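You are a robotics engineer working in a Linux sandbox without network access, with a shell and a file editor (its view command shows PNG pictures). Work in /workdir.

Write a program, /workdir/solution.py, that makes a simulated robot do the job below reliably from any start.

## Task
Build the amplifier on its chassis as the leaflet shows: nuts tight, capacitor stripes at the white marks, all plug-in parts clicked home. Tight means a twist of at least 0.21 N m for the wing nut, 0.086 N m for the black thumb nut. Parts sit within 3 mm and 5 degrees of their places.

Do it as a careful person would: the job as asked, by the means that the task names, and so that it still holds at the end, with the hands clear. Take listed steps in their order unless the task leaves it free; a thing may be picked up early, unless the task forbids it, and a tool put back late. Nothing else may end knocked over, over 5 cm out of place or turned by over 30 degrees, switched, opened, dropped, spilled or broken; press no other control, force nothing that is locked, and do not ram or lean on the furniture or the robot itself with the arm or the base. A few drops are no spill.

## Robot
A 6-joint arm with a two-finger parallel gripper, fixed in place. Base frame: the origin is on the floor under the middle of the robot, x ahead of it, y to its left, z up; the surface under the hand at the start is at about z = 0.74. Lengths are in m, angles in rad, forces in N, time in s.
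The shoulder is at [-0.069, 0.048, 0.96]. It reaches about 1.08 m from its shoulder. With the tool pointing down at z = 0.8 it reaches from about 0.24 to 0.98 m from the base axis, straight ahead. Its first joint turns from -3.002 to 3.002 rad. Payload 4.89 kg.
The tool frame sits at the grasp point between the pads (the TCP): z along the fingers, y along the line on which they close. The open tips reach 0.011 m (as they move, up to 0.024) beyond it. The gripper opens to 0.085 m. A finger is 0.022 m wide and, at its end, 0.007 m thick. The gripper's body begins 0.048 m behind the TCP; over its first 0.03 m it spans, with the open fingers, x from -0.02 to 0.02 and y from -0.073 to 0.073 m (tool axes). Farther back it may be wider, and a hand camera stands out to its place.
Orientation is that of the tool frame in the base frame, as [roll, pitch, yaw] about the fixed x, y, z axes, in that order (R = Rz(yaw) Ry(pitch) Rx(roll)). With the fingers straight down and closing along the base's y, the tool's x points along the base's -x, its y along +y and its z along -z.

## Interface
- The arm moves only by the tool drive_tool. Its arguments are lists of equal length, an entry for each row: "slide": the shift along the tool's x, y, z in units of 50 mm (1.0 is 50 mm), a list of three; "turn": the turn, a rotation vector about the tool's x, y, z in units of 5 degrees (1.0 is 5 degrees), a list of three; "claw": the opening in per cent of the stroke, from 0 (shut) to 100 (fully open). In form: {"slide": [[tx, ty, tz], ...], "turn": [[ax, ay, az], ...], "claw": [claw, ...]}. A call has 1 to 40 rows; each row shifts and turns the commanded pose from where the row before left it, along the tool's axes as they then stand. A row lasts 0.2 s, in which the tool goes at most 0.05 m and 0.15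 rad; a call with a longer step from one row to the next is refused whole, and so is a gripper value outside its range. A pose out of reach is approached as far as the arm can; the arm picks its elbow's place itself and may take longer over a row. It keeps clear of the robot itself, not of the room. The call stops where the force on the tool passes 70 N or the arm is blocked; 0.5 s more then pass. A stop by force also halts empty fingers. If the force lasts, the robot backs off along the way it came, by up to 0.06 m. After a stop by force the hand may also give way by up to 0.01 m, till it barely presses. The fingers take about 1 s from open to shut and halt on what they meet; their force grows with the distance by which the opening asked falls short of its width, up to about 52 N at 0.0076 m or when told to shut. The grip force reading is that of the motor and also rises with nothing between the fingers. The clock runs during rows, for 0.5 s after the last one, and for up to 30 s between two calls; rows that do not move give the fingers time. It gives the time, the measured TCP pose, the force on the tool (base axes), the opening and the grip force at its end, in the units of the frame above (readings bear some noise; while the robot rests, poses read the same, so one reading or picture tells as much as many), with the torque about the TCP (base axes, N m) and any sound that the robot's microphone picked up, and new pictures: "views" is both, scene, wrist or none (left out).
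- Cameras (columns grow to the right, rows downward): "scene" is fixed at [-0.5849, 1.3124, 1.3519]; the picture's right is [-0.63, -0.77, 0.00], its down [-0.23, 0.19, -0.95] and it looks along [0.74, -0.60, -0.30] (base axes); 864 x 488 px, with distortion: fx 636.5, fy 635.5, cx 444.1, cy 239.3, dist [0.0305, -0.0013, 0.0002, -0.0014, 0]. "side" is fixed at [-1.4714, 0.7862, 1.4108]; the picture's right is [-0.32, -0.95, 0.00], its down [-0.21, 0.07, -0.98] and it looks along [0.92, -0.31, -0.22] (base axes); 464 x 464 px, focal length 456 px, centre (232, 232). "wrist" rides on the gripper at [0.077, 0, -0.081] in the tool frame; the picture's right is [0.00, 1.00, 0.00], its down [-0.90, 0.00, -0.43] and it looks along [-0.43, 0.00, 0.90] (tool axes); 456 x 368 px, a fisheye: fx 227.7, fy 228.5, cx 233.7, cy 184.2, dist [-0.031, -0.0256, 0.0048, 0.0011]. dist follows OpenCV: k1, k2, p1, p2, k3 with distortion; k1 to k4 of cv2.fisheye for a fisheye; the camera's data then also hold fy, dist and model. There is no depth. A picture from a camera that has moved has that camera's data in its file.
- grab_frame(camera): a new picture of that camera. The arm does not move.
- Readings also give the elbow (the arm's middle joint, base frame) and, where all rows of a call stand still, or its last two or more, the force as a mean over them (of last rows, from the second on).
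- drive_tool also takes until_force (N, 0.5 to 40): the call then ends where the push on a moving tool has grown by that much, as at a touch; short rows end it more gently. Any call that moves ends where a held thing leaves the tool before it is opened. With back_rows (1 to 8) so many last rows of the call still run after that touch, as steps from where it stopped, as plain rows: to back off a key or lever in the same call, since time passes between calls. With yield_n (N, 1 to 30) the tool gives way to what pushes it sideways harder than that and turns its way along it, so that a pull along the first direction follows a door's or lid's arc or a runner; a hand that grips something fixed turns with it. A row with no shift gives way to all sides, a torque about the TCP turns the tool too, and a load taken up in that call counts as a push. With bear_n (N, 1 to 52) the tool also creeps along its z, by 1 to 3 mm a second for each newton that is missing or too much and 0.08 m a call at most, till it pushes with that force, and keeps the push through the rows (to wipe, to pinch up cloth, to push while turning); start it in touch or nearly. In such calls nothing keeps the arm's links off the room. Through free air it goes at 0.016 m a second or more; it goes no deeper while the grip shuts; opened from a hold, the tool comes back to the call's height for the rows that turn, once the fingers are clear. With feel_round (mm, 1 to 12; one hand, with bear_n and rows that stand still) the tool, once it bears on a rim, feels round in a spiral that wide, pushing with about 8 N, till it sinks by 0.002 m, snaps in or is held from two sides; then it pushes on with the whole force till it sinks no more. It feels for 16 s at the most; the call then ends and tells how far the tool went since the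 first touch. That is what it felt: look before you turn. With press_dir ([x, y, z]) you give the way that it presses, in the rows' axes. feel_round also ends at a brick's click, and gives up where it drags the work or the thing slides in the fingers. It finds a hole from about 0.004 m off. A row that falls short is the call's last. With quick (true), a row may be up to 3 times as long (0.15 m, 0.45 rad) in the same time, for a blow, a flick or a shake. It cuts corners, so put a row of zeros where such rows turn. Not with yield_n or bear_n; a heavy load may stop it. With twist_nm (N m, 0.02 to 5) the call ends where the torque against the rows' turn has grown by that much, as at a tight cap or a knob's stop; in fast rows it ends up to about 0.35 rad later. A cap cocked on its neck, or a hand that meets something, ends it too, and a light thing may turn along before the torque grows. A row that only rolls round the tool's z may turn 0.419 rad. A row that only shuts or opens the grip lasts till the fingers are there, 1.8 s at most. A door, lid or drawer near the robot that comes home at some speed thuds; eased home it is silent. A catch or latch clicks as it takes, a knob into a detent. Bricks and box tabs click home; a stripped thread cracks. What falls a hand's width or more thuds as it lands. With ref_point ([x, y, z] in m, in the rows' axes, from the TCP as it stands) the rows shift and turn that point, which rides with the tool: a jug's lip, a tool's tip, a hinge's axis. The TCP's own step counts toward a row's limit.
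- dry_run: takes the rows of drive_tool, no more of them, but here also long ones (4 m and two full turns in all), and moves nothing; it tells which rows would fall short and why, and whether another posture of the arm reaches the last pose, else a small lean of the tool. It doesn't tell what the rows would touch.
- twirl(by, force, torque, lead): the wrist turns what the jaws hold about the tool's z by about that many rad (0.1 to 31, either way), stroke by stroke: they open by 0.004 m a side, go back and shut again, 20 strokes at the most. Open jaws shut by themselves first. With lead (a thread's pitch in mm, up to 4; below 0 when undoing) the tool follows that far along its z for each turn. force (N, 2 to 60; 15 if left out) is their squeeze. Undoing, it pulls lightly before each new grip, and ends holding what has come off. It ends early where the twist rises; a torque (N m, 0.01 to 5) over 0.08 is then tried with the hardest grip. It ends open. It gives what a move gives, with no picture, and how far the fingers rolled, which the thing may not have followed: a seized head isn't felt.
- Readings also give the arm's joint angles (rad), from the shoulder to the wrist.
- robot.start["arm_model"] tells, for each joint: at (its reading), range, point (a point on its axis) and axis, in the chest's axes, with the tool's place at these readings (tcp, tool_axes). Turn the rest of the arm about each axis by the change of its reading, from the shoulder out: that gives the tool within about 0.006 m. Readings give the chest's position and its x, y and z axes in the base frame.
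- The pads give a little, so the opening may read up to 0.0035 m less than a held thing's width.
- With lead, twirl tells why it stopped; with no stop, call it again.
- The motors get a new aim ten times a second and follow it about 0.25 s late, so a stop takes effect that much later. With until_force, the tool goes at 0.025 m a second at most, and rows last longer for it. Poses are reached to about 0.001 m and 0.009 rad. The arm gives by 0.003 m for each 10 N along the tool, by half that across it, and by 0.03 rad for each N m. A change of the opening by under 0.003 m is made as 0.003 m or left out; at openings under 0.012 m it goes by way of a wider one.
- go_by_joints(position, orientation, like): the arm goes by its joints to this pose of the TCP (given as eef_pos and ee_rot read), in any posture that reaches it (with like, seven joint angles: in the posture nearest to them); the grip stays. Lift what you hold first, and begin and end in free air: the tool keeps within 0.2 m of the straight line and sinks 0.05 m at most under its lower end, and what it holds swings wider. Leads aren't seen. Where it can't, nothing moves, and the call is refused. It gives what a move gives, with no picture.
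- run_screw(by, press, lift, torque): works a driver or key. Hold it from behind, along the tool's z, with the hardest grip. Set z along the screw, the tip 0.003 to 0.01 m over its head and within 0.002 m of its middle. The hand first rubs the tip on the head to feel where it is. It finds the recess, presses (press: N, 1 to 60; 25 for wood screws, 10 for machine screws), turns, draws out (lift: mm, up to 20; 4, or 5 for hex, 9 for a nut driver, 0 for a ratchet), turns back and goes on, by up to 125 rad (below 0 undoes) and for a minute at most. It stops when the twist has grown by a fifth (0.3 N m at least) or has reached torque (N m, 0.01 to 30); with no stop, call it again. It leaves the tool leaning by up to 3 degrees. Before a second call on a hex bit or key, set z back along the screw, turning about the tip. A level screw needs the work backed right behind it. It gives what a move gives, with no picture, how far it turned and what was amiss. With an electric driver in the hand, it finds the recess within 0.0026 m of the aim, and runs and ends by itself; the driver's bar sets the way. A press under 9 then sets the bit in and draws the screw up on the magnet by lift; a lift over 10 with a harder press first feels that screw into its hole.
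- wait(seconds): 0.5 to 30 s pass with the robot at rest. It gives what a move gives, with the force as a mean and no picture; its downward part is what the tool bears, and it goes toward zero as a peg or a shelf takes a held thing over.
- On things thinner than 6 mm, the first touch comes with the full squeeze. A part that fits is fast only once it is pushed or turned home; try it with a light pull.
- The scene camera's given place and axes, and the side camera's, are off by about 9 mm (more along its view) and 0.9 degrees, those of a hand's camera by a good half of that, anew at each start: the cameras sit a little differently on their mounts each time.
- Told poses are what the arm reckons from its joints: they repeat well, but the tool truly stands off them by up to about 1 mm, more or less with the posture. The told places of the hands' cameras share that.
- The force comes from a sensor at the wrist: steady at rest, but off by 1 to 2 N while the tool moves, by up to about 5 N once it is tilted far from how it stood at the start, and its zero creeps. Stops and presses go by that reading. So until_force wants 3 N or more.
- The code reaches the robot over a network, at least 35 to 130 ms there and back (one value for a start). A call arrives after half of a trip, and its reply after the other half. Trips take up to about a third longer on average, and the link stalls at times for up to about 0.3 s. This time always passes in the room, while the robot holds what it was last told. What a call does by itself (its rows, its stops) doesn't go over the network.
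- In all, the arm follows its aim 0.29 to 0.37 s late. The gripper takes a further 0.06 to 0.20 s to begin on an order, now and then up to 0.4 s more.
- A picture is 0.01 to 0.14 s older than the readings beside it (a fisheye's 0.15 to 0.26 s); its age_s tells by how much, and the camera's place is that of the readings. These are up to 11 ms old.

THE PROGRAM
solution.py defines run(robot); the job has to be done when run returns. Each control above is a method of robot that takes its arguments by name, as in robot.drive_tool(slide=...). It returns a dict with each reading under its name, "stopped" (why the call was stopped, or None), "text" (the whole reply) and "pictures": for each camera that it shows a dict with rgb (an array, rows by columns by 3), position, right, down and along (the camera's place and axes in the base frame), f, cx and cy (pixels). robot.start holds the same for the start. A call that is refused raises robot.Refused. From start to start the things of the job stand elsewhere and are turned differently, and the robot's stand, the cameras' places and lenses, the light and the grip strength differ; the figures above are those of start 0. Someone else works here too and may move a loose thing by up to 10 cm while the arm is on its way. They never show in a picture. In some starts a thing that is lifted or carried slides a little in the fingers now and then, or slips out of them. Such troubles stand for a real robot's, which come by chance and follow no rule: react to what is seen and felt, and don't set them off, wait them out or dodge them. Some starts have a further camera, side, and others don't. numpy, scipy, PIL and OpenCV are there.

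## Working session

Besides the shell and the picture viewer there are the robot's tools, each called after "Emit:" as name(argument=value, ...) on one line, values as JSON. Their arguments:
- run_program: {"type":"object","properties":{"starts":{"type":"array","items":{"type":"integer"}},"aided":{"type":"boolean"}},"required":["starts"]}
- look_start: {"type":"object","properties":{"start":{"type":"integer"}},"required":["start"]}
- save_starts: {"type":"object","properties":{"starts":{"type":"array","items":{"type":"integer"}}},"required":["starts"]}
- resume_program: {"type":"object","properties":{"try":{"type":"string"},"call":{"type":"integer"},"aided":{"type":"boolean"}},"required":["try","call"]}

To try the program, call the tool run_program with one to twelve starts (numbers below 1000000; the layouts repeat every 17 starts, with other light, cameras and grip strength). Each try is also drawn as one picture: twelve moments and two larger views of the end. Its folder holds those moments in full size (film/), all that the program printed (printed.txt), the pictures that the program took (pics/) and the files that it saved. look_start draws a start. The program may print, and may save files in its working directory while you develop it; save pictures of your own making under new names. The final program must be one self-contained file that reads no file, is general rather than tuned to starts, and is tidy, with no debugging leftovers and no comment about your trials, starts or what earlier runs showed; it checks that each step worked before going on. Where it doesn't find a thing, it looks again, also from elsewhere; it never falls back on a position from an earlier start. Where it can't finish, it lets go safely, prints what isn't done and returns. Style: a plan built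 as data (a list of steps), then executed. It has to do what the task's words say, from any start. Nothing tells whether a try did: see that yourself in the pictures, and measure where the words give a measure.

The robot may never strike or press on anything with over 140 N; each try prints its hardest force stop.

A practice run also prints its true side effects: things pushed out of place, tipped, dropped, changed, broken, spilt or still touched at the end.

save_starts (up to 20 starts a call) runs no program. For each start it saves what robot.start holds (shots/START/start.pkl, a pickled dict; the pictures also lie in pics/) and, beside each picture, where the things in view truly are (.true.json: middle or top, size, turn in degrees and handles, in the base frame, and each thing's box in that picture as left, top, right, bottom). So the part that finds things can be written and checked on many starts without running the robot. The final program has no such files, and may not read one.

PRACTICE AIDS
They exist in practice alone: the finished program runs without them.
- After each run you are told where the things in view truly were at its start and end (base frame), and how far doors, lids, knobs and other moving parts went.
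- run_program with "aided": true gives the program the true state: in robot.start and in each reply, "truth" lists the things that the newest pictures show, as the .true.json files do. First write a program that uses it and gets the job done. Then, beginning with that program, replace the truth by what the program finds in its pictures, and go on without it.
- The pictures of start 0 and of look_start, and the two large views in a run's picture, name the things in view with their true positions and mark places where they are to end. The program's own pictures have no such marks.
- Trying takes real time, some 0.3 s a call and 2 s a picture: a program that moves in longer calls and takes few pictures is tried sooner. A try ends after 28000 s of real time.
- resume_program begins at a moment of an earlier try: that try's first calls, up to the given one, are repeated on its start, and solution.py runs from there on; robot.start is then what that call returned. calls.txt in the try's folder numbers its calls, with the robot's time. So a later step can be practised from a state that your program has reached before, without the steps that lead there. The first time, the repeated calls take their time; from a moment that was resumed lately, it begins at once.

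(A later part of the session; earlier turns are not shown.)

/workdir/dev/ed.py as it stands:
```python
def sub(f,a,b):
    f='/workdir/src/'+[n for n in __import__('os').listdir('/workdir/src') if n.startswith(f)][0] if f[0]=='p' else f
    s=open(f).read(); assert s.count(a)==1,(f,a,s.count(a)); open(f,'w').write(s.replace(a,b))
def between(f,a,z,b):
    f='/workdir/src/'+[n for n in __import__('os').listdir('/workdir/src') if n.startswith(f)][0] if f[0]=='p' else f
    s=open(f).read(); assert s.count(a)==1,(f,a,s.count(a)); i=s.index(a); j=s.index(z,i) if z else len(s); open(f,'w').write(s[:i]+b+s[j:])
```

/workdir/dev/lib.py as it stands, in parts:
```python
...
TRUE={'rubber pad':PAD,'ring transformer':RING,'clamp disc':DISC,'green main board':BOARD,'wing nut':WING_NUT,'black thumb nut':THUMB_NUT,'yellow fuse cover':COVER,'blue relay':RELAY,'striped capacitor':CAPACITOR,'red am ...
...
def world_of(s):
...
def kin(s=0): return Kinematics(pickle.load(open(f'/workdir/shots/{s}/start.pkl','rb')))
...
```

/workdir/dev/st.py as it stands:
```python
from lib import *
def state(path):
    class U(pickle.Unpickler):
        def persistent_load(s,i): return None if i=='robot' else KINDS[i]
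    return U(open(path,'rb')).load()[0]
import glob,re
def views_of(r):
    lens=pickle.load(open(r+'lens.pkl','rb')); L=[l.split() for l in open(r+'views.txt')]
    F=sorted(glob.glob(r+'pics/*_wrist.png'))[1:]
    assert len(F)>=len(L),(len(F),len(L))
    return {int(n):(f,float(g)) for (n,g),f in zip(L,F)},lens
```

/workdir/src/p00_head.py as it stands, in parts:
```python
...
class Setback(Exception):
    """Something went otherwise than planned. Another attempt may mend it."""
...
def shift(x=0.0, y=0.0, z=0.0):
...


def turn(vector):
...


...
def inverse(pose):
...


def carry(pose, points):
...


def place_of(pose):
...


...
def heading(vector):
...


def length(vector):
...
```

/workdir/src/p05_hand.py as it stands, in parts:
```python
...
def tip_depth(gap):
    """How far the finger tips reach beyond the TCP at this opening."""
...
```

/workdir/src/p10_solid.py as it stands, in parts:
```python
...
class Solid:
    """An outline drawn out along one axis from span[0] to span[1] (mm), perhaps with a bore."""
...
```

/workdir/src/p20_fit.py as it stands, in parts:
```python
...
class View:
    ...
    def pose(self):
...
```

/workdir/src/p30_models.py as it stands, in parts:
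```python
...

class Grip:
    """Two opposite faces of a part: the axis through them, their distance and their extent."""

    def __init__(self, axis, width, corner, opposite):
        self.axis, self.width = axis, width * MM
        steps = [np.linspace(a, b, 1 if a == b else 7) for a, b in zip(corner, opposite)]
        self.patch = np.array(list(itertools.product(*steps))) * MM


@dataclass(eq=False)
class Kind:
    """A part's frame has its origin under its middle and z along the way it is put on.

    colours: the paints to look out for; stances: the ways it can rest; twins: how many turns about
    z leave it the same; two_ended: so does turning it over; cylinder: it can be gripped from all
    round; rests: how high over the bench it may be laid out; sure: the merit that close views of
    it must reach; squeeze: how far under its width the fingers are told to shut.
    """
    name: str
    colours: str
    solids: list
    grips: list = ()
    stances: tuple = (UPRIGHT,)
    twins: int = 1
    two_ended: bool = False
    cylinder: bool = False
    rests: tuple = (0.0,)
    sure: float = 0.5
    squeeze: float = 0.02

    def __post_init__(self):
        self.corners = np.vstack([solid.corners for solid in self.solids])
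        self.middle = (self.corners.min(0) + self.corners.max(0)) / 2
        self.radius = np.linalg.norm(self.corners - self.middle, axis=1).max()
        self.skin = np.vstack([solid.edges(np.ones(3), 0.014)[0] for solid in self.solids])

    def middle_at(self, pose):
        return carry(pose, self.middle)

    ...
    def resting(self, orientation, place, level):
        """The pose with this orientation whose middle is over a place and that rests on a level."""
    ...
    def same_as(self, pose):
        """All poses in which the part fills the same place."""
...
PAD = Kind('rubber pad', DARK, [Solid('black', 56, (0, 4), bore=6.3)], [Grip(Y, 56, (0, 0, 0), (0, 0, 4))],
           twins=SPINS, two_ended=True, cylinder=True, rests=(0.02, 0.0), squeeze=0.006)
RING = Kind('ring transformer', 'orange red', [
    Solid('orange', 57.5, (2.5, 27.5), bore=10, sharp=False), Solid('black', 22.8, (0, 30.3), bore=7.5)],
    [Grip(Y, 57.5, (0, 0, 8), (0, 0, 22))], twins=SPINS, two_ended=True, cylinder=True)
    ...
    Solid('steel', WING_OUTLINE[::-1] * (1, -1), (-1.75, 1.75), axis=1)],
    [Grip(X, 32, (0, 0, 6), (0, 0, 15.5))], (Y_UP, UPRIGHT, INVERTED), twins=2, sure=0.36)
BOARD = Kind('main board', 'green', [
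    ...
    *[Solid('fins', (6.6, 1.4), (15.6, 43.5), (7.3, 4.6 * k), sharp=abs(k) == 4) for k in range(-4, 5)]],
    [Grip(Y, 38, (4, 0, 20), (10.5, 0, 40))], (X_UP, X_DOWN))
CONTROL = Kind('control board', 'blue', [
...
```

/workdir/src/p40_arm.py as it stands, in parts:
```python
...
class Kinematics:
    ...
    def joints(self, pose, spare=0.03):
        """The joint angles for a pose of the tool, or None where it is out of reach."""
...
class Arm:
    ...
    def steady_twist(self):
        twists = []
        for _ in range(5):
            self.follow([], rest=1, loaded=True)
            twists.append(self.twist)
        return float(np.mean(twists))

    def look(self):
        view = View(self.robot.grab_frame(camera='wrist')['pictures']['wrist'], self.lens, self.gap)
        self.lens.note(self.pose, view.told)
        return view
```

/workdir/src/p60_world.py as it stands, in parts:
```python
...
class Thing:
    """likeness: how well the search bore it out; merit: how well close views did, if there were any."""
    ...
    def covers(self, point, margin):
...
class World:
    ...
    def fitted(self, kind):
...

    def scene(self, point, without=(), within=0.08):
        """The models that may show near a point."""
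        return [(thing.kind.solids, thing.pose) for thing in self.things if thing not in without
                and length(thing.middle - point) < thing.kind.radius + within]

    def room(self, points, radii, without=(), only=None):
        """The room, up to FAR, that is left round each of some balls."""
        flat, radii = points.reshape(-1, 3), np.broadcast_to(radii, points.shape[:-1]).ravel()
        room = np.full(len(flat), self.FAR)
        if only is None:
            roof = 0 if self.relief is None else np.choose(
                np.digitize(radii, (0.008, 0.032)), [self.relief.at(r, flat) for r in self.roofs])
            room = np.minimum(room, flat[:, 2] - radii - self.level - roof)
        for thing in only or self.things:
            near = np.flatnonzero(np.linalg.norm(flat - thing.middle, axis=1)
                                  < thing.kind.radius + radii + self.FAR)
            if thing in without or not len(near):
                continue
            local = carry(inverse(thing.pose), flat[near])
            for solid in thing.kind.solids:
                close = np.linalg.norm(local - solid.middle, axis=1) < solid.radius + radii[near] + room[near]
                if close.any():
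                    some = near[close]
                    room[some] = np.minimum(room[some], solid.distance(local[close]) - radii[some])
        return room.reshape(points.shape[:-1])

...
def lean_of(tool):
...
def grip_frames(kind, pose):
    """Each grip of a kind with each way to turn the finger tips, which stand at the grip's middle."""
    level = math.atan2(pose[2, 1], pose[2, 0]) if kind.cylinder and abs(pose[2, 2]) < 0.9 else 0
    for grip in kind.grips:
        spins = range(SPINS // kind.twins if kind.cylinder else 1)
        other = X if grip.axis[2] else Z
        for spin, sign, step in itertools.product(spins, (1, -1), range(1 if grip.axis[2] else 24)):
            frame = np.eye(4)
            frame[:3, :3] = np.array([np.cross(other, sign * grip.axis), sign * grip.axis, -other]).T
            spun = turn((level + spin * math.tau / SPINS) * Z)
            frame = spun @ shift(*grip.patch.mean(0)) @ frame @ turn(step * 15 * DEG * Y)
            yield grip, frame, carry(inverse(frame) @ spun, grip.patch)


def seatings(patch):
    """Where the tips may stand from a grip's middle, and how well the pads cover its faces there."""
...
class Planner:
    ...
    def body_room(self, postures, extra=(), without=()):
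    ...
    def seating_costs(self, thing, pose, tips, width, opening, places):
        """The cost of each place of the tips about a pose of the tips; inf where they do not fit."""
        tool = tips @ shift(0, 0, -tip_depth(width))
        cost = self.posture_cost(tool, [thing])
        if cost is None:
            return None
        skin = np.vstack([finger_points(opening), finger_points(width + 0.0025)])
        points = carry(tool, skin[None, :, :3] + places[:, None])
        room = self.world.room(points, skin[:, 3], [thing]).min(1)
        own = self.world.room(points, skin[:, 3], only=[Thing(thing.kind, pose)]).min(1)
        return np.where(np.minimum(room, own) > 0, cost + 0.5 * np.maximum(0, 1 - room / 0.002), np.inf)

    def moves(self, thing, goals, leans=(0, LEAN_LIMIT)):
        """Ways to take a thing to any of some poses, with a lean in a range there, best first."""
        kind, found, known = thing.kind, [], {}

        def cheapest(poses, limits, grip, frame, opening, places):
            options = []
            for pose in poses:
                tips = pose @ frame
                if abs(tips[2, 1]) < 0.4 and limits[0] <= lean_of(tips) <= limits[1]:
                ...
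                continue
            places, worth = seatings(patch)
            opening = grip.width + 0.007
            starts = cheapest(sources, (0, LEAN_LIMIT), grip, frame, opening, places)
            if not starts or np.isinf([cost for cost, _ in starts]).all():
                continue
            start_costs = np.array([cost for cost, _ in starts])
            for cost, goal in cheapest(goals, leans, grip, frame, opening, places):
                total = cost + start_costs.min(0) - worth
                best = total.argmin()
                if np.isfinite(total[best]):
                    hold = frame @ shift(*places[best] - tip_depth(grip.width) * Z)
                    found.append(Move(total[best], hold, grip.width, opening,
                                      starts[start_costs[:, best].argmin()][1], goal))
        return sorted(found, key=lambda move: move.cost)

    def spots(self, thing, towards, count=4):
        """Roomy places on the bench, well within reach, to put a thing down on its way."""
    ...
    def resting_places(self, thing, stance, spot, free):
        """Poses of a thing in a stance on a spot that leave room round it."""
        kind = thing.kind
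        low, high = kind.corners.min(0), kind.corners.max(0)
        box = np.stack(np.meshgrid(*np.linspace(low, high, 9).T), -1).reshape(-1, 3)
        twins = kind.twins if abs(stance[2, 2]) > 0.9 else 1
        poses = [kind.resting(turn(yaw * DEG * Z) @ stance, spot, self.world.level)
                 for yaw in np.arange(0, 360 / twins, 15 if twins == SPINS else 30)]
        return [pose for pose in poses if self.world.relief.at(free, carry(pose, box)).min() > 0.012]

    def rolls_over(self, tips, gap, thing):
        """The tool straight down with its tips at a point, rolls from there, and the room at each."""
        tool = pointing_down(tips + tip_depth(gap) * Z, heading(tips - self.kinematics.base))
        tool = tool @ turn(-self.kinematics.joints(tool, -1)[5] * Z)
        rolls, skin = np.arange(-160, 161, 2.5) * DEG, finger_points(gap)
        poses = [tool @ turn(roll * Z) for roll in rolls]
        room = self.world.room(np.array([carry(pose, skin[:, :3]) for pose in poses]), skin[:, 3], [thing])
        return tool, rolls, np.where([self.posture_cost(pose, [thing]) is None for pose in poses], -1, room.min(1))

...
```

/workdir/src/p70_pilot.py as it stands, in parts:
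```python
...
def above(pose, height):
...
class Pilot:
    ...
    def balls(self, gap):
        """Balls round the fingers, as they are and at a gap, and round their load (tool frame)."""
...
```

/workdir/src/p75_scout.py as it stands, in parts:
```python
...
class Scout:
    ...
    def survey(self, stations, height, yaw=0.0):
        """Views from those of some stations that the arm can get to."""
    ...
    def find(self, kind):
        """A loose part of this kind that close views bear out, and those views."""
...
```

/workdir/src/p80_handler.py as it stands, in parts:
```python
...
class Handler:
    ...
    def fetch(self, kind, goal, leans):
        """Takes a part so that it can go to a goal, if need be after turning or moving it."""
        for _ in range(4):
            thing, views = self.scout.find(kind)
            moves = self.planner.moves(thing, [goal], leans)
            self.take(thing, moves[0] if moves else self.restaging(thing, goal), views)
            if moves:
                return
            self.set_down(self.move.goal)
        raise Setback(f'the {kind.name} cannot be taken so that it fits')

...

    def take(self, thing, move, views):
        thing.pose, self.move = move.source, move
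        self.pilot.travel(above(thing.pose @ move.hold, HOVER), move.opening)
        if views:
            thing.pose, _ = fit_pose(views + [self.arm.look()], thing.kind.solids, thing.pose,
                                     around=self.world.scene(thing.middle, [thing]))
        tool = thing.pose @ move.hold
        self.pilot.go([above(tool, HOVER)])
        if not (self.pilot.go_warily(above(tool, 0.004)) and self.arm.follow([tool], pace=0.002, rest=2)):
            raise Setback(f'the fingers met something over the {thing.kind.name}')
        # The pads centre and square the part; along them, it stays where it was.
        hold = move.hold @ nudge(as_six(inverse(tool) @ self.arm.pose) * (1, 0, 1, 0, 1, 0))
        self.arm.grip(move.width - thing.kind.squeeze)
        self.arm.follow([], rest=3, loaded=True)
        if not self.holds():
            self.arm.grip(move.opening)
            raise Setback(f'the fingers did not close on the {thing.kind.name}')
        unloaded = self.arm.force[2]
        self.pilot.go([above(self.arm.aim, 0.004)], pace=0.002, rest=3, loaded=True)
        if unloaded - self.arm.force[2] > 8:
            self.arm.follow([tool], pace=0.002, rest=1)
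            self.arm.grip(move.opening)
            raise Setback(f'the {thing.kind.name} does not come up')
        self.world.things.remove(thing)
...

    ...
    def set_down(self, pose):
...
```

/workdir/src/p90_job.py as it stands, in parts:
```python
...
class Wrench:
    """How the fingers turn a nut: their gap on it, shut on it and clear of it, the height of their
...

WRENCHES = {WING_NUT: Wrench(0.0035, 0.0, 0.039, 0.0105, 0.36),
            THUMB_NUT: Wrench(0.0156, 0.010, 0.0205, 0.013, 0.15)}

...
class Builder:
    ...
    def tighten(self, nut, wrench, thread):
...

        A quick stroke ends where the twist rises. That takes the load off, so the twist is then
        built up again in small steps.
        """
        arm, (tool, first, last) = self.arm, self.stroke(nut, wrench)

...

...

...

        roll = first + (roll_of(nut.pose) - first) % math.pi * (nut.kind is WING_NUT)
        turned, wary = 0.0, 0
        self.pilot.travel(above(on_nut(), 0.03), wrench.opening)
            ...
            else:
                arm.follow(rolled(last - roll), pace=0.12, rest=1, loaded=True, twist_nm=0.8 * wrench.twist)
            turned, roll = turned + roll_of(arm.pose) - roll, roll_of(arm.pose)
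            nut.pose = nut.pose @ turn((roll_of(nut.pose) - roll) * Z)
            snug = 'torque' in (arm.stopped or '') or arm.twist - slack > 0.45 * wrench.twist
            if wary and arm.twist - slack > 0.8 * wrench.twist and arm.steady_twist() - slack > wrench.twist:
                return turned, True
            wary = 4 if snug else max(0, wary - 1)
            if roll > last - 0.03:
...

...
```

```bash
cd /workdir; cp -r src src_v41; cat > dev/e.py <<'E'
from ed import *
# models
sub('p30',"""    Solid('orange', 57.5, (2.5, 27.5), bore=10, sharp=False), Solid('black', 22.8, (0, 30.3), bore=7.5)],""",
"""    Solid('orange', 57.5, (0.6, 29.3), bore=10, sharp=False), Solid('black', 23.4, (0, 29.9), bore=7.6)],""")
between('p30','class Grip:','@dataclass','''class Grip:
    """Two opposite faces of a part: the axis through them, their distance and their extent."""

    def __init__(self, axis, width, corner, opposite, cost=0.0):
        self.axis, self.width, self.cost = axis, width * MM, cost
        steps = [np.linspace(a, b, 1 if a == b else 7) for a, b in zip(corner, opposite)]
        self.patch = np.array(list(itertools.product(*steps))) * MM


''')
sub('p30',"""    round; rests: how high over the bench it may be laid out; sure: the merit that close views of
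    it must reach; squeeze: how far under its width the fingers are told to shut.
""","""    round; rests: how high over the bench it may be laid out; sure: the merit that close views of
    it must reach; squeeze: how far under its width the fingers are told to shut; tilts: the angles
    about x from which it rights itself.
""")
sub('p30',"    squeeze: float = 0.02\n","    squeeze: float = 0.02\n    tilts: tuple = (0.0,)\n")
sub('p30',"""    [Grip(X, 32, (0, 0, 6), (0, 0, 15.5))], (Y_UP, UPRIGHT, INVERTED), twins=2, sure=0.36)""",
"""    [Grip(X, 32, (0, -3, 9), (0, 3, 15.5))],
    (*[Y_UP @ turn(roll * DEG * Z) for roll in (0, -16, 16)], UPRIGHT, INVERTED),
    twins=2, sure=0.36, tilts=(0, -15 * DEG, 15 * DEG))""")
sub('p30',"rests=(0.02, 0.0), squeeze=0.006)\nRING","rests=(0.02, 0.0), sure=0.7, squeeze=0.006)\nRING")
sub('p30',"[Grip(Y, 38, (4, 0, 20), (10.5, 0, 40))], (X_UP, X_DOWN))","[Grip(Y, 38, (4, 0, 20), (10.5, 0, 40)), Grip(Y, 50, (-1, 0, 20), (1, 0, 40), cost=1)], (X_UP, X_DOWN))")
# world
between('p60','    def room(self, points','        for thing in only or','''    def headroom(self, points, radii):
        """The room that is left between each of some balls and the bench with its relief."""
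        roof = 0 if self.relief is None else np.choose(
            np.digitize(radii, (0.008, 0.032)), [self.relief.at(r, points) for r in self.roofs])
        return points[..., 2] - radii - self.level - roof

    def room(self, points, radii, without=(), only=None):
        """The room, up to FAR, that is left round each of some balls."""
        flat, radii = points.reshape(-1, 3), np.broadcast_to(radii, points.shape[:-1]).ravel()
        room = np.full(len(flat), self.FAR)
        if only is None:
            room = np.minimum(room, self.headroom(flat, radii))
''')
sub('p60','''    def scene(self, point,''','''    def decks(self):
        """The broad things on which a part may land, each with the height of its main face."""
        return [(thing, carry(thing.pose, thing.kind.solids[0].corners)[:, 2].max()) for thing in self.things
                if thing.kind.radius > 0.025 and thing.kind is not LEAFLET and not thing.doubted]

    def scene(self, point,''')
between('p60',"    level = math.atan2(pose[2, 1]","        spins = range","""    rolls = (kind.cylinder or kind is WING_NUT) and abs(pose[2, 2]) < 0.9
    for grip in kind.grips:
        level = heading(pose[2, :2]) + 90 * DEG * grip.axis[0] if rolls else 0
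""")
between('p60',"        room = self.world.room(points, skin[:, 3], [thing]).min(1)\n        own","    def moves(","""        ground = self.world.headroom(points, skin[:, 3]).min(1)
        room = self.world.room(points, skin[:, 3], [thing], only=self.world.things).min(1)
        own = self.world.room(points, skin[:, 3], only=[Thing(thing.kind, pose)]).min(1)
        cost += np.array([0.1, 0.5]) @ np.maximum(0, 1 - np.array([ground, room]) / 0.002)
        return np.where(np.min([ground, room, own], 0) > 0, cost, np.inf)

""")
sub('p60',"total = cost + start_costs.min(0) - worth","total = grip.cost + cost + start_costs.min(0) - worth")
between('p60',"        poses = [kind.resting(turn(yaw * DEG * Z) @ stance","        return [pose for pose in poses","""        poses = [kind.resting(turn(yaw * DEG * Z) @ stance @ turn(tilt * X), spot, self.world.level)
                 for yaw in np.arange(0, 360 / twins, 15 if twins == SPINS else 30)
                 for tilt in (kind.tilts if stance is UPRIGHT else [0])]
""")
sub('p60','''    def rolls_over(self''','''    def route(self, thing, goal, leans, stops):
        """The first move of a way to a goal on which a thing is put down so many times; or None.

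        At its last stop it stands upright, if it is of a kind that can.
        """
        if not stops:
            return next(iter(self.moves(thing, [goal], leans)), None)
        upright = [stance for stance in thing.kind.stances if stance is UPRIGHT]
        others = [stance for stance in thing.kind.stances if stance is not UPRIGHT]
        source = thing.pose
        for stance in (upright or others) if stops == 1 else others:
            for spot, free in self.spots(thing, place_of(goal)):
                tried = []
                for move in self.moves(thing, self.resting_places(thing, stance, spot, free)):
                    if all(length(move.goal[:3, 2] - axis) > 0.01 for axis in tried):
                        tried.append(move.goal[:3, 2])
                        thing.pose = move.goal
                        onward = self.route(thing, goal, leans, stops - 1)
                        thing.pose = source
                        if onward:
                            return move
        return None

    def rolls_over(self''')
# handler
between('p80','        for _ in range(4):\n            thing, views = self.scout.find','    def take(','''        for _ in range(5):
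            thing, views = self.scout.find(kind)
            for stops in range(3):
                if move := self.planner.route(thing, goal, leans, stops):
                    break
            else:
                raise Setback(f'there is no room to grip the {kind.name}')
            self.take(thing, move, views)
            if not stops:
                return
            self.set_down(move.goal)
        raise Setback(f'the {kind.name} cannot be taken so that it fits')

''')
# nuts
sub('p90',"THUMB_NUT: Wrench(0.0156, 0.010, 0.0205, 0.013, 0.15)}","THUMB_NUT: Wrench(0.0156, 0.006, 0.0205, 0.013, 0.12)}")
sub('p90',"turned, wary = 0.0, 0","turned, wary, peaks = 0.0, 0, 0")
sub('p90',"""            if wary and arm.twist - slack > 0.8 * wrench.twist and arm.steady_twist() - slack > wrench.twist:
                return turned, True
""","""            if wary and arm.twist - slack > 1.5 * wrench.twist:
                peaks += 1
                if peaks > 5 or arm.steady_twist() - slack > wrench.twist:
                    return turned, True
""")
sub('p90',"""        built up again in small steps.
""","""        built up again in small steps, till it lasts, or has often peaked far over its mark.
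""")
sub('p90',"twist_nm=0.8 * wrench.twist)","twist_nm=wrench.twist)")
sub('p90',"arm.twist - slack > 0.45 * wrench.twist","arm.twist - slack > 0.55 * wrench.twist")
sub('p90',"0.039, 0.0105, 0.36)","0.039, 0.0105, 0.32)")
E
cd dev; python e.py; cat > t.py <<'E'
from st import *
def show(m): return None if m is None else f'cost {m.cost:.2f} lean {lean_of(m.source@m.hold)/DEG:.0f}/{lean_of(m.goal@m.hold)/DEG:.0f} tip {np.round(carry(m.hold,[0,0,tip_depth(m.width)])*1e3,1)} goal z {m.goal[2,:3].round(2)}'
for s in range(34,46):
    r=f'/workdir/runs/041_start{s}/'
    for n,name in re.findall(r'(\d+) == (.*) clock',open(r+'log.txt').read()):
        if name=='wing nut': break
    else: continue
    b=state(r+f'st{int(n):04d}.pkl'); w=b.world
    step=PLAN[3]; t=[t for t in w.things if t.kind is WING_NUT]
    if not t: continue
    t=t[0]; goal=above(w.fitted(CHASSIS).pose@step.seat,step.rest*MM); P0=t.pose
    for roll in (0,16):
      t.pose=P0@turn(roll*DEG*Z)
      for stops in range(3):
        t0=time.time(); m=b.planner.route(t,goal,(0,step.lean),stops)
        if m: break
      print(s,roll,stops,show(m),f'{time.time()-t0:.1f}s')
E
python t.py
```

```text
34 0 1 cost -0.43 lean 15/60 tip [-0.  -2.6 11.5] goal z [-0.    0.26  0.97] 1.4s
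34 16 1 cost -0.13 lean 15/61 tip [-0.7 -2.5 11.5] goal z [-0.    0.26  0.97] 1.3s
36 0 2 cost -0.90 lean 0/0 tip [-0.  -4.  12.2] goal z [0. 1. 0.] 4.8s
36 16 2 cost -0.91 lean 0/0 tip [-1.1 -3.8 12.2] goal z [0.28 0.96 0.  ] 17.5s
37 0 1 cost -0.25 lean 30/45 tip [0.  0.1 7.7] goal z [0.   0.26 0.97] 0.4s
37 16 1 cost 0.10 lean 30/46 tip [-0.  -0.1  9.9] goal z [0.   0.26 0.97] 0.3s
38 0 1 cost -0.41 lean 15/60 tip [-0.  -2.6 11.5] goal z [0.   0.26 0.97] 0.8s
38 16 1 cost -0.11 lean 15/61 tip [-0.7 -2.5 11.5] goal z [-0.    0.26  0.97] 0.8s
39 0 1 cost -0.46 lean 15/60 tip [-0.  -2.6 11.5] goal z [-0.    0.26  0.97] 3.8s
39 16 1 cost -0.16 lean 15/61 tip [-0.7 -2.5 11.5] goal z [-0.    0.26  0.97] 3.8s
40 0 1 cost -0.24 lean 30/45 tip [0.  0.1 7.7] goal z [0.   0.26 0.97] 1.3s
40 16 1 cost 0.11 lean 30/46 tip [-0.  -0.1  9.9] goal z [0.   0.26 0.97] 1.2s
41 0 1 cost -0.50 lean 15/60 tip [-0.  -2.6 11.5] goal z [-0.    0.26  0.97] 1.9s
41 16 1 cost -0.19 lean 15/61 tip [-0.7 -2.5 11.5] goal z [0.   0.26 0.97] 1.9s
42 0 2 cost -0.90 lean 0/0 tip [-0.  -4.  12.2] goal z [0. 1. 0.] 4.9s
42 16 2 cost -0.91 lean 0/0 tip [-1.1 -3.8 12.2] goal z [0.28 0.96 0.  ] 18.8s
43 0 1 cost -0.46 lean 15/60 tip [-0.  -2.6 11.5] goal z [-0.    0.26  0.97] 2.8s
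43 16 1 cost -0.16 lean 15/61 tip [-0.7 -2.5 11.5] goal z [-0.    0.26  0.97] 2.8s
44 0 1 cost -0.31 lean 30/45 tip [0.  0.1 7.7] goal z [0.   0.26 0.97] 2.0s
44 16 1 cost -0.15 lean 15/61 tip [-0.7 -2.5 11.5] goal z [0.   0.26 0.97] 2.0s
45 0 0 cost -1.00 lean 0/0 tip [ 0. -0.  4.] goal z [-0. -0.  1.] 0.1s
45 16 0 cost -1.00 lean 0/0 tip [ 0. -0.  4.] goal z [-0. -0.  1.] 0.1s
```

```bash
cd /workdir/dev; python - <<'E'
from ed import *
sub('p30',"Grip(X, 32, (0, -3, 9), (0, 3, 15.5))","Grip(X, 32, (0, -4, 9), (0, 4, 15.5))")
E
cat >> st.py <<'E'
def show(m): return None if m is None else f'c{m.cost:.2f} {lean_of(m.source@m.hold)/DEG:.0f}/{lean_of(m.goal@m.hold)/DEG:.0f} w{m.width*1e3:.0f} tip {np.round(carry(m.hold,[0,0,tip_depth(m.width)])*1e3,1).tolist()}'
E
cat t_plan.py; ls ../data; grep -E "== |take cost|!!" ../runs/041_start4[45]/log.txt | cut -d/ -f3- | cut -c1-120 | tail -48 | head -30
```

```text
from lib import *
B=lambda x,y,z,R=UPRIGHT:shift((47+x)*MM,y*MM,(20+z)*MM)@R
SEATS=[(PAD,shift(-.118,0,.008)),(RING,shift(-.118,0,.012)),(DISC,shift(-.118,0,.042)),(WING_NUT,shift(-.118,0,.049)),(BOARD,B(0,0,0)),(THUMB_NUT,B(-96,61,6)),(THUMB_NUT,B(96,-61,6)),
 (FUSE,B(-50,-19,15,X_UP)),(FUSE,B(-50,-41,15,X_UP)),(RELAY,B(-66,28,2)),(COVER,B(-66,-30,2)),(CAPACITOR,B(-15,40,2)),(CAPACITOR,B(-15,-40,2)),(CARD,B(30,30,2)),(CARD,B(68,30,2)),(CONTROL,B(48,-34,2)),(GREY_KNOB,B(28,-34,22)),(GREY_KNOB,B(53,-34,22)),(ORANGE_KNOB,B(78,-34,22))]
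def d(m): return f'c{m.cost:.2f} lean {lean_of(m.source@m.hold)/DEG:.0f}/{lean_of(m.goal@m.hold)/DEG:.0f} w{m.width*1e3:.0f} tip{(carry(m.hold,[0,0,tip_depth(m.width)])*1e3).round(1)}'
for s in map(int,sys.argv[1:]):
    w,C=world_of(s); p=Planner(w,kin(s)); print('==',s)
    for kind,S in SEATS:
        t=[t for t in w.things if t.kind is kind and t.loose]
        if not t: print(kind.name,'missing'); continue
        t=t[0]; t0=time.time(); leans=(0,LEAN_LIMIT) if kind in(CARD,BOARD) else (0,.01)
        M=p.moves(t,[C@S@turn(0*Z)],leans if leans[1]>.1 else (0,.02)); txt=''
        if not M:
            for st in (UPRIGHT,t.pose):
                for spot,free in p.spots(t,place_of(C@S)):
                    M=p.moves(t,p.resting_places(t,st,spot,free))
                    if M: break
                if M: break
            if M:
                txt=('stand ' if st is UPRIGHT else 'SHIFT ')+d(M[0]); t.pose=M[0].goal; M=p.moves(t,[C@S],leans if leans[1]>.1 else (0,.02))
        print(f'{kind.name:16s}',txt,'|',d(M[0]) if M else 'NONE',f'{time.time()-t0:.1f}s',flush=True)
        t.pose=C@S; t.loose=False
0
1
10
11
12
13
14
15
16
2
3
4
5
6
7
8
9
c17
c18
c19
c20
c21
c22
c23
c24
c25
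c26
c27
c28
c29
c30
c31
c32
c33
st_board.pkl
st_caps.pkl
st_cards.pkl
st_control.pkl
st_cover.pkl
st_fuses.pkl
st_knobs.pkl
st_nut2.pkl
st_nut2done.pkl
st_nut2on.pkl
st_nuts.pkl
st_relay.pkl
st_wing.pkl
st_wingon.pkl
041_start44/log.txt:1900 !! left: 10 relay real 3615
041_start45/log.txt:35 == rubber pad on the bolt clock 71 real 155
041_start45/log.txt:39  take cost -0.70 lean 0/0 w56 tip [-0.0, 0.0, 4.0]
041_start45/log.txt:83 == ring transformer on the pad clock 164 real 223
041_start45/log.txt:87  take cost -1.00 lean 0/0 w58 tip [0.0, 0.0, 6.0]
041_start45/log.txt:130 == clamp disc on the transformer clock 242 real 302
041_start45/log.txt:134  take cost -0.79 lean 0/0 w48 tip [0.0, 0.0, -1.0]
041_start45/log.txt:163 == wing nut clock 295 real 350
041_start45/log.txt:167  take cost -1.00 lean 0/0 w32 tip [0.0, 0.0, 3.0]
041_start45/log.txt:299 == main board on the studs clock 507 real 622
041_start45/log.txt:303  take cost -0.88 lean 15/15 w20 tip [-15.0, -3.4, 5.2]
041_start45/log.txt:329 == back thumb nut clock 563 real 672
041_start45/log.txt:337  take cost -0.57 lean 15/15 w16 tip [-2.0, 0.0, 12.7]
041_start45/log.txt:364  take cost -1.00 lean 0/0 w16 tip [5.0, 0.0, 14.2]
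041_start45/log.txt:389  take cost -1.00 lean 0/0 w16 tip [5.0, 0.0, 14.2]
041_start45/log.txt:414  take cost -1.00 lean 0/0 w16 tip [-5.0, 0.0, 14.2]
041_start45/log.txt:435 !! Setback: the thumb nut cannot be taken so that it fits.
041_start45/log.txt:436 == back thumb nut clock 768 real 813
041_start45/log.txt:440  take cost -1.00 lean 0/0 w16 tip [5.0, 0.0, 14.2]
041_start45/log.txt:465  take cost -1.00 lean 0/0 w16 tip [-5.0, 0.0, 14.2]
041_start45/log.txt:490  take cost -1.00 lean 0/0 w16 tip [-5.0, 0.0, 14.2]
041_start45/log.txt:515  take cost -1.00 lean 0/0 w16 tip [5.0, 0.0, 14.2]
041_start45/log.txt:537 !! Setback: the thumb nut cannot be taken so that it fits.
041_start45/log.txt:538 == back thumb nut clock 958 real 952
041_start45/log.txt:542  take cost -1.00 lean 0/0 w16 tip [-5.0, 0.0, 14.2]
041_start45/log.txt:568  take cost -1.00 lean 0/0 w16 tip [-5.0, 0.0, 14.2]
041_start45/log.txt:593  take cost -1.00 lean 0/0 w16 tip [5.0, 0.0, 14.2]
041_start45/log.txt:618  take cost -1.00 lean 0/0 w16 tip [5.0, 0.0, 14.2]
041_start45/log.txt:639 !! Setback: the thumb nut cannot be taken so that it fits.
041_start45/log.txt:640 == back thumb nut clock 1151 real 1113
```

```bash
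cd /workdir/dev; awk '/== back thumb/{c++} c==1' ../runs/041_start45/log.txt | head -14 | cut -c1-200; awk '/== relay/{c++} c==1' ../runs/041_start44/log.txt | head -8 | cut -c1-200
cat > t_plan.py <<'E'
from st import *
for s in map(int,sys.argv[1:]):
    w,C=world_of(s); p=Planner(w,kin(s)); print('==',s)
    for step in PLAN:
        kind=step.kind; t=[t for t in w.things if t.kind is kind and not t.fitted]
        if not t: print(kind.name,'missing'); continue
        t=t[0]; t0=time.time(); seat=w.fitted(step.base).pose@step.seat; goal=above(seat,step.rest*MM); txt=[]
        for k in range(3):
            for stops in range(3):
                if m:=p.route(t,goal,(0,step.lean),stops): break
            txt.append(show(m))
            if not m or not stops: break
            t.pose=m.goal
            if kind is WING_NUT and m.goal[2,2]>.9: t.pose=kind.resting(turn(heading(m.goal[:3,0])*Z),t.middle,w.level)
        if len(txt)>2 or not m or m.cost>.5 or time.time()-t0>10 or kind is CARD: print(f'{kind.name:16s}',' | '.join(map(str,txt)),f'{time.time()-t0:.1f}s',flush=True)
        t.pose=seat; t.fitted=True
E
(OMP_NUM_THREADS=1 python t_plan.py 0 1 2 3 4 5 6 7 8 > /tmp/a.txt 2>&1 & OMP_NUM_THREADS=1 python t_plan.py 9 10 11 12 13 14 15 16 > /tmp/b.txt 2>&1; wait); cat /tmp/a.txt /tmp/b.txt
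```

```text
329 == back thumb nut clock 563 real 672
333  enter 2 views thumb nut [(0.38, [-531.7, 105.9, 10.0])] 0s
333  examine thumb nut->thumb nut merit 0.33 at [-557.8, 97.4, 7.6] moved [0.0, 0.0, 0.0] z [1.0, 0.0, 0.0] DOUBT 
337  examine thumb nut->thumb nut merit 1.29 at [-422.4, 14.4, 7.6] moved [-0.5, -1.9, -2.4] z [1.0, -0.0, -0.0]  | true thumb nut d[-0.9, 0.3, -0.5] tilt 90
337  take cost -0.57 lean 15/15 w16 tip [-2.0, 0.0, 12.7]
347    hover [-0.0, 0.0, 0.0] 0.62 gap 0.0156 F [-1.9, -0.7, -1.3]
357   sink -1.0:-0 -1.8:-0 -2.8:0 -4.0:0 -4.9:-0 -5.1:2 -5.1:5 F [-1.5, -0.7, 4.1]
364  examine thumb nut->thumb nut merit 1.36 at [-231.8, 36.4, 7.6] moved [2.4, -1.3, 0.0] z [1.0, 0.0, 0.0]  | true thumb nut d[-0.4, 0.4, 0.5] tilt 90
364  take cost -1.00 lean 0/0 w16 tip [5.0, 0.0, 14.2]
373    hover [-0.0, -0.0, 0.0] 0.69 gap 0.0144 F [-0.9, 0.3, -1.3]
382   sink -1.0:-0 -1.9:-0 -3.0:-0 -4.0:-0 -4.9:0 -4.9:3 F [-1.4, -0.0, 2.4]
389  examine thumb nut->thumb nut merit 1.35 at [-234.3, 35.9, 7.6] moved [0.5, -0.0, -0.2] z [1.0, 0.0, -0.0]  | true thumb nut d[-0.5, 0.8, 0.5] tilt 90
389  take cost -1.00 lean 0/0 w16 tip [5.0, 0.0, 14.2]
398    hover [-0.1, 0.1, -0.0] 0.70 gap 0.0144 F [-1.2, 0.0, -0.8]
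1289 == relay clock 1986 real 2796
1293  examine relay->relay merit 1.33 at [-471.6, 69.7, 6.4] moved [-0.2, 0.3, 0.0] z [-0.0, 1.0, 0.0]  | true lue relay d[-1.4, 0.3, 0.3] tilt 90
1293  take cost -0.63 lean 0/0 w29 tip [0.0, -4.0, 17.5]
1303    hover [-0.0, -0.0, 0.0] 0.72 gap 0.0288 F [0.3, 0.9, -1.2]
1312   sink -0.8:0 -2.1:-0 -3.0:0 -3.9:0 -5.2:0 -5.2:2 F [-0.2, 0.6, 1.7]
1319  examine relay->relay merit 1.36 at [-249.9, 50.4, 6.4] moved [-0.9, 0.1, -0.0] z [0.0, 1.0, 0.0]  | true lue relay d[-1.1, -0.0, 0.3] tilt 90
1319  take cost -0.66 lean 0/0 w29 tip [0.0, -4.0, 17.5]
1328    hover [0.1, -0.1, 0.0] 0.72 gap 0.0288 F [0.3, 0.8, -1.2]
Still running in the background as job /tmp/bash_jobs.1000/115f2555c0bc (pid 8855).
```

```bash
cat /tmp/a.txt /tmp/b.txt; ps aux | grep t_plan | head; cat /tmp/bash_jobs.1000/115f2555c0bc/rc
```

```text
== 0
thumb nut        c-0.52 30/60 w16 tip [-2.4, 0.0, 10.6] | c-1.00 0/0 w16 tip [0.0, 0.0, 4.5] 10.5s
relay            None 0.4s
capacitor        c-0.42 30/60 w24 tip [-5.6, -0.0, 21.7] | c-0.85 0/0 w24 tip [0.0, 0.0, 10.0] 19.5s
capacitor        c-0.46 30/60 w24 tip [-5.6, -0.0, 21.7] | c-0.80 0/0 w24 tip [0.0, 0.0, 10.0] 17.5s
amplifier card   c-0.00 30/60 w38 tip [6.7, 0.0, 27.4] 0.4s
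amplifier card   c-0.11 30/60 w38 tip [6.7, 0.0, 27.4] 1.0s
control board missing
Traceback (most recent call last):
  File "/workdir/dev/t_plan.py", line 7, in <module>
    t=t[0]; t0=time.time(); seat=w.fitted(step.base).pose@step.seat; goal=above(seat,step.rest*MM); txt=[]
                                 ~~~~~~~~^^^^^^^^^^^
  File "/workdir/src/p60_world.py", line 49, in fitted
    return next(thing for thing in self.things if thing.fitted and thing.kind is kind)
StopIteration
== 9
thumb nut        c-0.48 30/60 w16 tip [-2.4, -0.0, 10.6] | c-1.00 0/0 w16 tip [0.0, 0.0, 4.5] 10.6s
thumb nut        c-0.93 15/15 w16 tip [3.4, 0.0, 15.2] | c-0.27 60/30 w16 tip [-2.7, -0.0, 6.9] | c-1.00 0/0 w16 tip [0.0, 0.0, 3.5] 20.2s
capacitor        c-0.43 30/60 w24 tip [-5.6, -0.0, 21.7] | c-0.81 0/0 w24 tip [0.0, 0.0, 10.0] 16.4s
capacitor        c-0.44 30/60 w24 tip [-5.6, -0.0, 21.7] | c-0.84 0/0 w24 tip [0.0, 0.0, 10.0] 18.6s
amplifier card   c-0.23 30/30 w38 tip [6.7, 0.0, 32.6] | c-0.16 30/60 w38 tip [6.7, 0.0, 27.4] 5.6s
amplifier card   c-0.08 30/60 w38 tip [6.7, 0.0, 27.4] 0.9s
grey knob missing
== 10
thumb nut        c-1.00 0/0 w16 tip [5.0, 0.0, 14.2] | c-0.24 45/45 w16 tip [-0.7, -0.0, 9.3] | c-1.00 0/0 w16 tip [0.0, 0.0, 3.5] 27.5s
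relay            c-0.69 0/0 w29 tip [0.0, -5.0, 17.5] | c0.14 30/60 w29 tip [0.0, 0.0, 17.5] | c-0.84 0/0 w29 tip [0.0, -0.0, 9.0] 5.1s
capacitor        c0.73 33/60 w24 tip [-1.3, 0.3, 24.2] | c-0.81 0/0 w24 tip [0.0, 0.0, 10.0] 14.9s
capacitor        c-0.43 60/30 w24 tip [-3.3, 0.0, 15.3] | c-0.84 0/0 w24 tip [0.0, 0.0, 11.0] 26.3s
amplifier card   c-0.12 30/60 w38 tip [6.7, 0.0, 27.4] 1.5s
amplifier card   c-0.03 30/60 w38 tip [6.7, 0.0, 27.4] 0.8s
grey knob        c-0.61 15/15 w16 tip [-2.9, 0.0, 3.8] | c-0.84 0/0 w16 tip [0.0, 0.0, 1.0] 13.8s
orange knob missing
== 11
thumb nut        c-0.79 15/15 w16 tip [3.9, 0.0, 13.2] | c0.04 30/60 w16 tip [1.5, 0.0, 11.1] | c-1.00 0/0 w16 tip [0.0, 0.0, 3.5] 17.3s
capacitor        c-0.60 15/15 w24 tip [-6.6, -0.0, 23.2] | c0.88 47/45 w24 tip [2.3, -0.6, 24.6] | c-0.84 0/0 w24 tip [0.0, 0.0, 10.0] 35.4s
capacitor        c-0.42 30/60 w24 tip [-5.6, -0.0, 21.7] | c-0.85 0/0 w24 tip [0.0, 0.0, 11.0] 26.9s
amplifier card   c-0.85 0/0 w38 tip [2.0, 0.0, 30.0] | c-0.10 30/60 w38 tip [6.7, 0.0, 27.4] 7.2s
amplifier card   c-0.86 0/0 w38 tip [2.0, 0.0, 30.0] | c-0.09 30/60 w38 tip [6.7, 0.0, 27.4] 4.0s
grey knob missing
== 12
thumb nut        c-0.41 30/60 w16 tip [-2.4, -0.0, 10.6] | c-1.00 0/0 w16 tip [0.0, 0.0, 3.5] 10.0s
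capacitor        c-0.44 30/60 w24 tip [-5.6, 0.0, 21.7] | c-0.85 0/0 w24 tip [0.0, 0.0, 10.0] 20.9s
capacitor        c-0.45 30/60 w24 tip [-5.6, -0.0, 21.7] | c-0.83 0/0 w24 tip [0.0, 0.0, 10.0] 16.7s
amplifier card   c-0.09 30/60 w38 tip [6.7, 0.0, 27.4] 0.4s
amplifier card   c-0.08 30/60 w38 tip [6.7, 0.0, 27.4] 0.6s
orange knob missing
== 13
thumb nut        c-0.43 30/60 w16 tip [-2.4, -0.0, 10.6] | c-1.00 0/0 w16 tip [0.0, 0.0, 3.5] 10.5s
capacitor        c-0.36 30/60 w24 tip [-5.6, 0.0, 21.7] | c-0.83 0/0 w24 tip [0.0, 0.0, 10.0] 20.8s
capacitor        c-0.40 30/60 w24 tip [-5.6, -0.0, 21.7] | c-0.85 0/0 w24 tip [0.0, 0.0, 11.0] 22.6s
amplifier card   c0.04 45/45 w38 tip [9.1, 0.0, 31.9] 0.6s
amplifier card   c-0.60 15/15 w38 tip [4.6, 0.0, 30.7] | c-0.15 30/60 w38 tip [6.7, 0.0, 27.4] 6.5s
orange knob missing
== 14
thumb nut        c-0.98 0/0 w16 tip [-5.0, 0.0, 14.2] | c-0.24 45/45 w16 tip [0.7, 0.0, 9.3] | c-1.00 0/0 w16 tip [0.0, 0.0, 3.5] 19.4s
capacitor        c-0.41 30/60 w24 tip [-5.6, -0.0, 21.7] | c-0.81 0/0 w24 tip [0.0, 0.0, 10.0] 19.1s
capacitor        c-0.35 45/45 w24 tip [-4.0, 0.0, 21.0] | c-0.84 0/0 w24 tip [0.0, 0.0, 11.0] 16.4s
amplifier card   c-0.18 30/60 w38 tip [6.7, 0.0, 27.4] 0.7s
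amplifier card   c-0.16 30/60 w38 tip [6.7, 0.0, 27.4] 1.7s
orange knob missing
== 15
capacitor        c-0.59 15/15 w24 tip [-6.6, -0.0, 26.8] | c-0.43 30/60 w24 tip [-5.6, 0.0, 21.7] | c-0.85 0/0 w24 tip [0.0, 0.0, 10.0] 35.9s
capacitor        c0.99 33/60 w24 tip [1.0, -0.3, 30.2] | c-0.85 0/0 w24 tip [0.0, 0.0, 11.0] 14.3s
amplifier card   c0.21 30/60 w38 tip [7.1, 0.0, 20.7] 0.9s
amplifier card   c-0.20 30/60 w38 tip [6.7, 0.0, 27.4] 0.8s
orange knob missing
== 16
wing nut         c-0.84 0/0 w32 tip [-0.0, 5.0, 12.2] | c-0.35 45/30 w32 tip [0.0, -2.0, 5.8] | c-1.00 0/0 w32 tip [0.0, -0.0, 4.0] 5.8s
capacitor        c-0.39 60/30 w24 tip [-1.3, -0.0, 18.8] | c-0.83 0/0 w24 tip [0.0, 0.0, 10.0] 18.0s
capacitor        c-0.39 60/30 w24 tip [-1.3, 0.0, 18.8] | c-0.83 0/0 w24 tip [0.0, 0.0, 11.0] 18.1s
amplifier card   c-0.16 30/60 w38 tip [6.7, 0.0, 27.4] 1.9s
amplifier card   c-0.04 30/60 w38 tip [6.7, 0.0, 27.4] 0.3s
grey knob missing
orange knob      c-0.58 15/15 w16 tip [-4.9, 0.0, 4.3] | c-0.86 0/0 w16 tip [0.0, 0.0, 1.0] 13.5s
agent     9005  0.0  0.0   4320  2636 ?        S    21:28   0:00 grep t_plan
0
```

```bash
cd /workdir/dev; sed -i "s/if not t: print(kind.name,'missing'); continue/if not t or not any(u.fitted and u.kind is step.base for u in w.things): continue/; s/ or time.time()-t0>10 or kind is CARD//" t_plan.py
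(OMP_NUM_THREADS=1 timeout 560 python t_plan.py 1 2 3 4  > /tmp/a.txt 2>&1 & OMP_NUM_THREADS=1 timeout 560 python t_plan.py 5 6 7 8 > /tmp/b.txt 2>&1; wait); cat /tmp/a.txt /tmp/b.txt
python - <<'E'
from st import *
w,C=world_of(0)
t=[t for t in w.things if t.kind is RELAY][0]
print(carry(inverse(C),t.middle),t.pose[2])
for u in w.things:
    if u is not t and u.covers(t.middle,.04): print(u.kind.name,carry(inverse(C),u.middle),u.pose[2])
print(w.relief.at(w.roofs[0],t.middle+np.array([[x,y,0] for y in (-.02,0,.02) for x in (-.02,0,.02)])))
E
```

```text
== 1
amplifier card   None 17.1s
== 2
== 3
== 4
== 5
== 6
thumb nut        c-0.89 15/15 w16 tip [3.4, 0.0, 15.2] | c-0.06 45/45 w16 tip [-0.7, -0.0, 9.3] | c-1.00 0/0 w16 tip [0.0, 0.0, 3.5] 18.0s
== 7
capacitor        c-0.60 15/15 w24 tip [-6.6, -0.0, 23.2] | c0.81 33/60 w24 tip [0.4, -0.1, 25.2] | c-0.81 0/0 w24 tip [0.0, 0.0, 10.0] 32.9s
== 8
relay            c-0.47 15/15 w29 tip [0.0, -2.2, 18.1] | c-0.05 30/60 w29 tip [0.0, 0.0, 17.5] | c-0.84 0/0 w29 tip [0.0, -0.0, 9.0] 7.9s
[-0.4163  0.1556  0.0079] [-0.      1.      0.      0.7465]
[0. 0. 0. 0. 0. 0. 0. 0. 0.]
```

```bash
cd /workdir/dev; cat > t.py <<'E'
from st import *
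def why(w,p,t):
    kind=t.kind
    print(kind.name,carry(inverse(C),t.middle),t.pose[2],'out',length((t.middle-p.kinematics.base)[:2]))
    for u in w.things:
        if u is not t and u.covers(t.middle,.07): print('  near',u.kind.name,carry(inverse(C),u.middle),u.pose[2])
    for grip,frame,patch in grip_frames(kind,t.pose):
        places,worth=seatings(patch); out=[]
        for pose in kind.same_as(t.pose):
            tips=pose@frame
            if lean_of(tips)<LEAN_LIMIT and abs(tips[2,1])<.4:
                tool=tips@shift(0,0,-tip_depth(grip.width)); a=p.kinematics.joints(tool,.12)
                c=p.seating_costs(t,pose,tips,grip.width,grip.width+.007,places)
                out.append((round(grip.width*1e3),round(lean_of(tips)/DEG), 'reach' if a is None else 'hover' if p.kinematics.joints(above(tool,.065)) is None else f'body {p.body_room([a],without=[t])[0]*1e3:.0f} s5 {math.sin(a[4]):.2f}' if c is None else int(np.isfinite(c).sum())))
        if out: print(*out,end=' ')
    print()
w,C=world_of(0); p=Planner(w,kin(0)); why(w,p,[t for t in w.things if t.kind is RELAY][0])
w,C=world_of(1); p=Planner(w,kin(1))
for t in w.things:
    if t.kind is CARD: why(w,p,t)
E
python t.py
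```

```text
relay [-0.4163  0.1556  0.0079] [-0.      1.      0.      0.7465] out 0.949014896995938
(29, 60, 'reach') (29, 45, 'reach') (29, 30, 'reach') (29, 15, 'reach') (29, 0, 'reach') (29, 15, 'reach') (29, 30, 'reach') (29, 45, 'reach') (29, 60, 'reach') (29, 60, 'reach') (29, 45, 'reach') (29, 30, 'reach') (29, 15, 'reach') (29, 0, 'reach') (29, 15, 'reach') (29, 30, 'reach') (29, 45, 'reach') (29, 60, 'reach') (29, 60, 'reach') (29, 45, 'reach') (29, 30, 'reach') (29, 15, 'reach') (29, 0, 'reach') (29, 15, 'reach') (29, 30, 'reach') (29, 45, 'reach') (29, 60, 'reach') (29, 60, 'reach') (29, 45, 'reach') (29, 30, 'reach') (29, 15, 'reach') (29, 0, 'reach') (29, 15, 'reach') (29, 30, 'reach') (29, 45, 'reach') (29, 60, 'reach') 
amplifier card [0.2263 0.0137 0.0059] [ 1.     -0.      0.      0.7409] out 0.7177092174161396
  near chassis [0.     0.0058 0.0285] [ 0.     -0.0051  1.      0.7385]
  near capacitor [0.302  0.0187 0.014 ] [ 1.     -0.      0.      0.7524]
  near card rack [ 0.2424 -0.0417  0.0133] [0.   0.   1.   0.74]
(38, 60, 'body -31 s5 0.61') (38, 45, 'body -2 s5 0.78') (38, 30, 0) (38, 15, 0) (38, 0, 0) (38, 15, 0) (38, 30, 0) (38, 45, 0) (38, 60, 'body -4 s5 0.85') (38, 60, 'body -31 s5 0.85') (38, 45, 0) (38, 30, 0) (38, 15, 0) (38, 0, 0) (38, 15, 0) (38, 30, 0) (38, 45, 0) (38, 60, 'body -0 s5 0.61') (50, 60, 'body -39 s5 0.61') (50, 45, 'body -10 s5 0.78') (50, 30, 0) (50, 15, 0) (50, 0, 0) (50, 15, 0) (50, 30, 0) (50, 45, 0) (50, 60, 'body -5 s5 0.85') (50, 60, 'body -39 s5 0.85') (50, 45, 'body -2 s5 0.89') (50, 30, 0) (50, 15, 0) (50, 0, 0) (50, 15, 0) (50, 30, 0) (50, 45, 0) (50, 60, 'body -7 s5 0.61') 
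amplifier card [ 0.0433 -0.1584  0.0051] [ 1.      0.     -0.      0.7409] out 0.4977466601273597
  near fuse cover [ 0.1309 -0.1327  0.01  ] [0.   0.   1.   0.74]
(38, 60, 'body -31 s5 0.70') (38, 45, 'body -5 s5 0.80') (38, 30, 17) (38, 15, 35) (38, 0, 52) (38, 15, 32) (38, 30, 15) (38, 45, 12) (38, 60, 14) (38, 60, 'body -31 s5 0.56') (38, 45, 12) (38, 30, 15) (38, 15, 32) (38, 0, 52) (38, 15, 35) (38, 30, 17) (38, 45, 12) (38, 60, 'body -3 s5 0.70') (50, 60, 'body -39 s5 0.70') (50, 45, 'body -11 s5 0.80') (50, 30, 0) (50, 15, 0) (50, 0, 9) (50, 15, 0) (50, 30, 0) (50, 45, 0) (50, 60, 0) (50, 60, 'body -39 s5 0.56') (50, 45, 'body -2 s5 0.72') (50, 30, 0) (50, 15, 0) (50, 0, 9) (50, 15, 0) (50, 30, 0) (50, 45, 0) (50, 60, 'body -9 s5 0.70') 
```

```bash
cd /workdir/dev; cat > t2.py <<'E'
from st import *
for s in range(17):
    C,V,K,truth=survey(s); k=kin(s)
    far=max((t for t in truth if any(n in t['name'] for n in TRUE)),key=lambda t:length((np.array(t['centre'])-k.base)[:2]))
    print(s,'far',far['name'][-12:],round(length((np.array(far['centre'])-k.base)[:2]),3),[(t['name'][-9:],(carry(inverse(C),t['centre'])*1e3).round().tolist(),t['tilt']) for t in truth if 'card' in t['name'] or ('relay' in t['name'] and s==0)])
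E
python t2.py
```

```text
0 far blue relay 0.95 [('lue relay', [-417.0, 156.0, 7.0], 90), ('fier card', [-15.0, -148.0, 7.0], 90), ('fier card', [292.0, -142.0, 7.0], 90)]
1 far n main board 0.97 [('fier card', [225.0, 15.0, 9.0], 90), ('fier card', [43.0, -157.0, 8.0], 90)]
2 far n main board 0.95 [('fier card', [-7.0, -157.0, 7.0], 90), ('fier card', [394.0, -20.0, 8.0], 90)]
3 far n main board 0.828 [('fier card', [74.0, -139.0, 7.0], 90), ('fier card', [155.0, -155.0, 7.0], 90)]
4 far n main board 1.026 [('fier card', [-78.0, -119.0, 7.0], 90), ('fier card', [271.0, -20.0, 10.0], 100)]
5 far n main board 0.897 [('fier card', [521.0, -73.0, 6.0], 90), ('fier card', [391.0, -101.0, 7.0], 90)]
6 far w fuse cover 0.99 [('fier card', [290.0, -160.0, 7.0], 90), ('fier card', [392.0, -9.0, 7.0], 90)]
7 far n main board 0.897 [('fier card', [120.0, -132.0, 8.0], 90), ('fier card', [39.0, -144.0, 8.0], 90)]
8 far n main board 0.936 [('fier card', [84.0, -112.0, 8.0], 90), ('fier card', [312.0, -36.0, 14.0], 73)]
9 far plifier card 0.94 [('fier card', [444.0, 178.0, 8.0], 90), ('fier card', [178.0, -170.0, 7.0], 90)]
10 far n main board 0.911 [('fier card', [263.0, -141.0, 7.0], 90), ('fier card', [198.0, -132.0, 7.0], 90)]
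11 far n main board 0.94 [('fier card', [515.0, 18.0, 7.0], 90), ('fier card', [387.0, 63.0, 7.0], 90)]
12 far n main board 0.798 [('fier card', [-106.0, -131.0, 7.0], 90), ('fier card', [325.0, 49.0, 8.0], 90)]
13 far n main board 0.944 [('fier card', [539.0, -22.0, 7.0], 90), ('fier card', [524.0, -130.0, 7.0], 90)]
14 far n main board 0.835 [('fier card', [-27.0, -154.0, 7.0], 90), ('fier card', [40.0, 138.0, 8.0], 90)]
15 far n main board 0.849 [('fier card', [111.0, 144.0, 8.0], 90), ('fier card', [238.0, 195.0, 8.0], 90)]
16 far w fuse cover 0.813 [('fier card', [-17.0, -132.0, 7.0], 90), ('fier card', [158.0, 135.0, 8.0], 90)]
```

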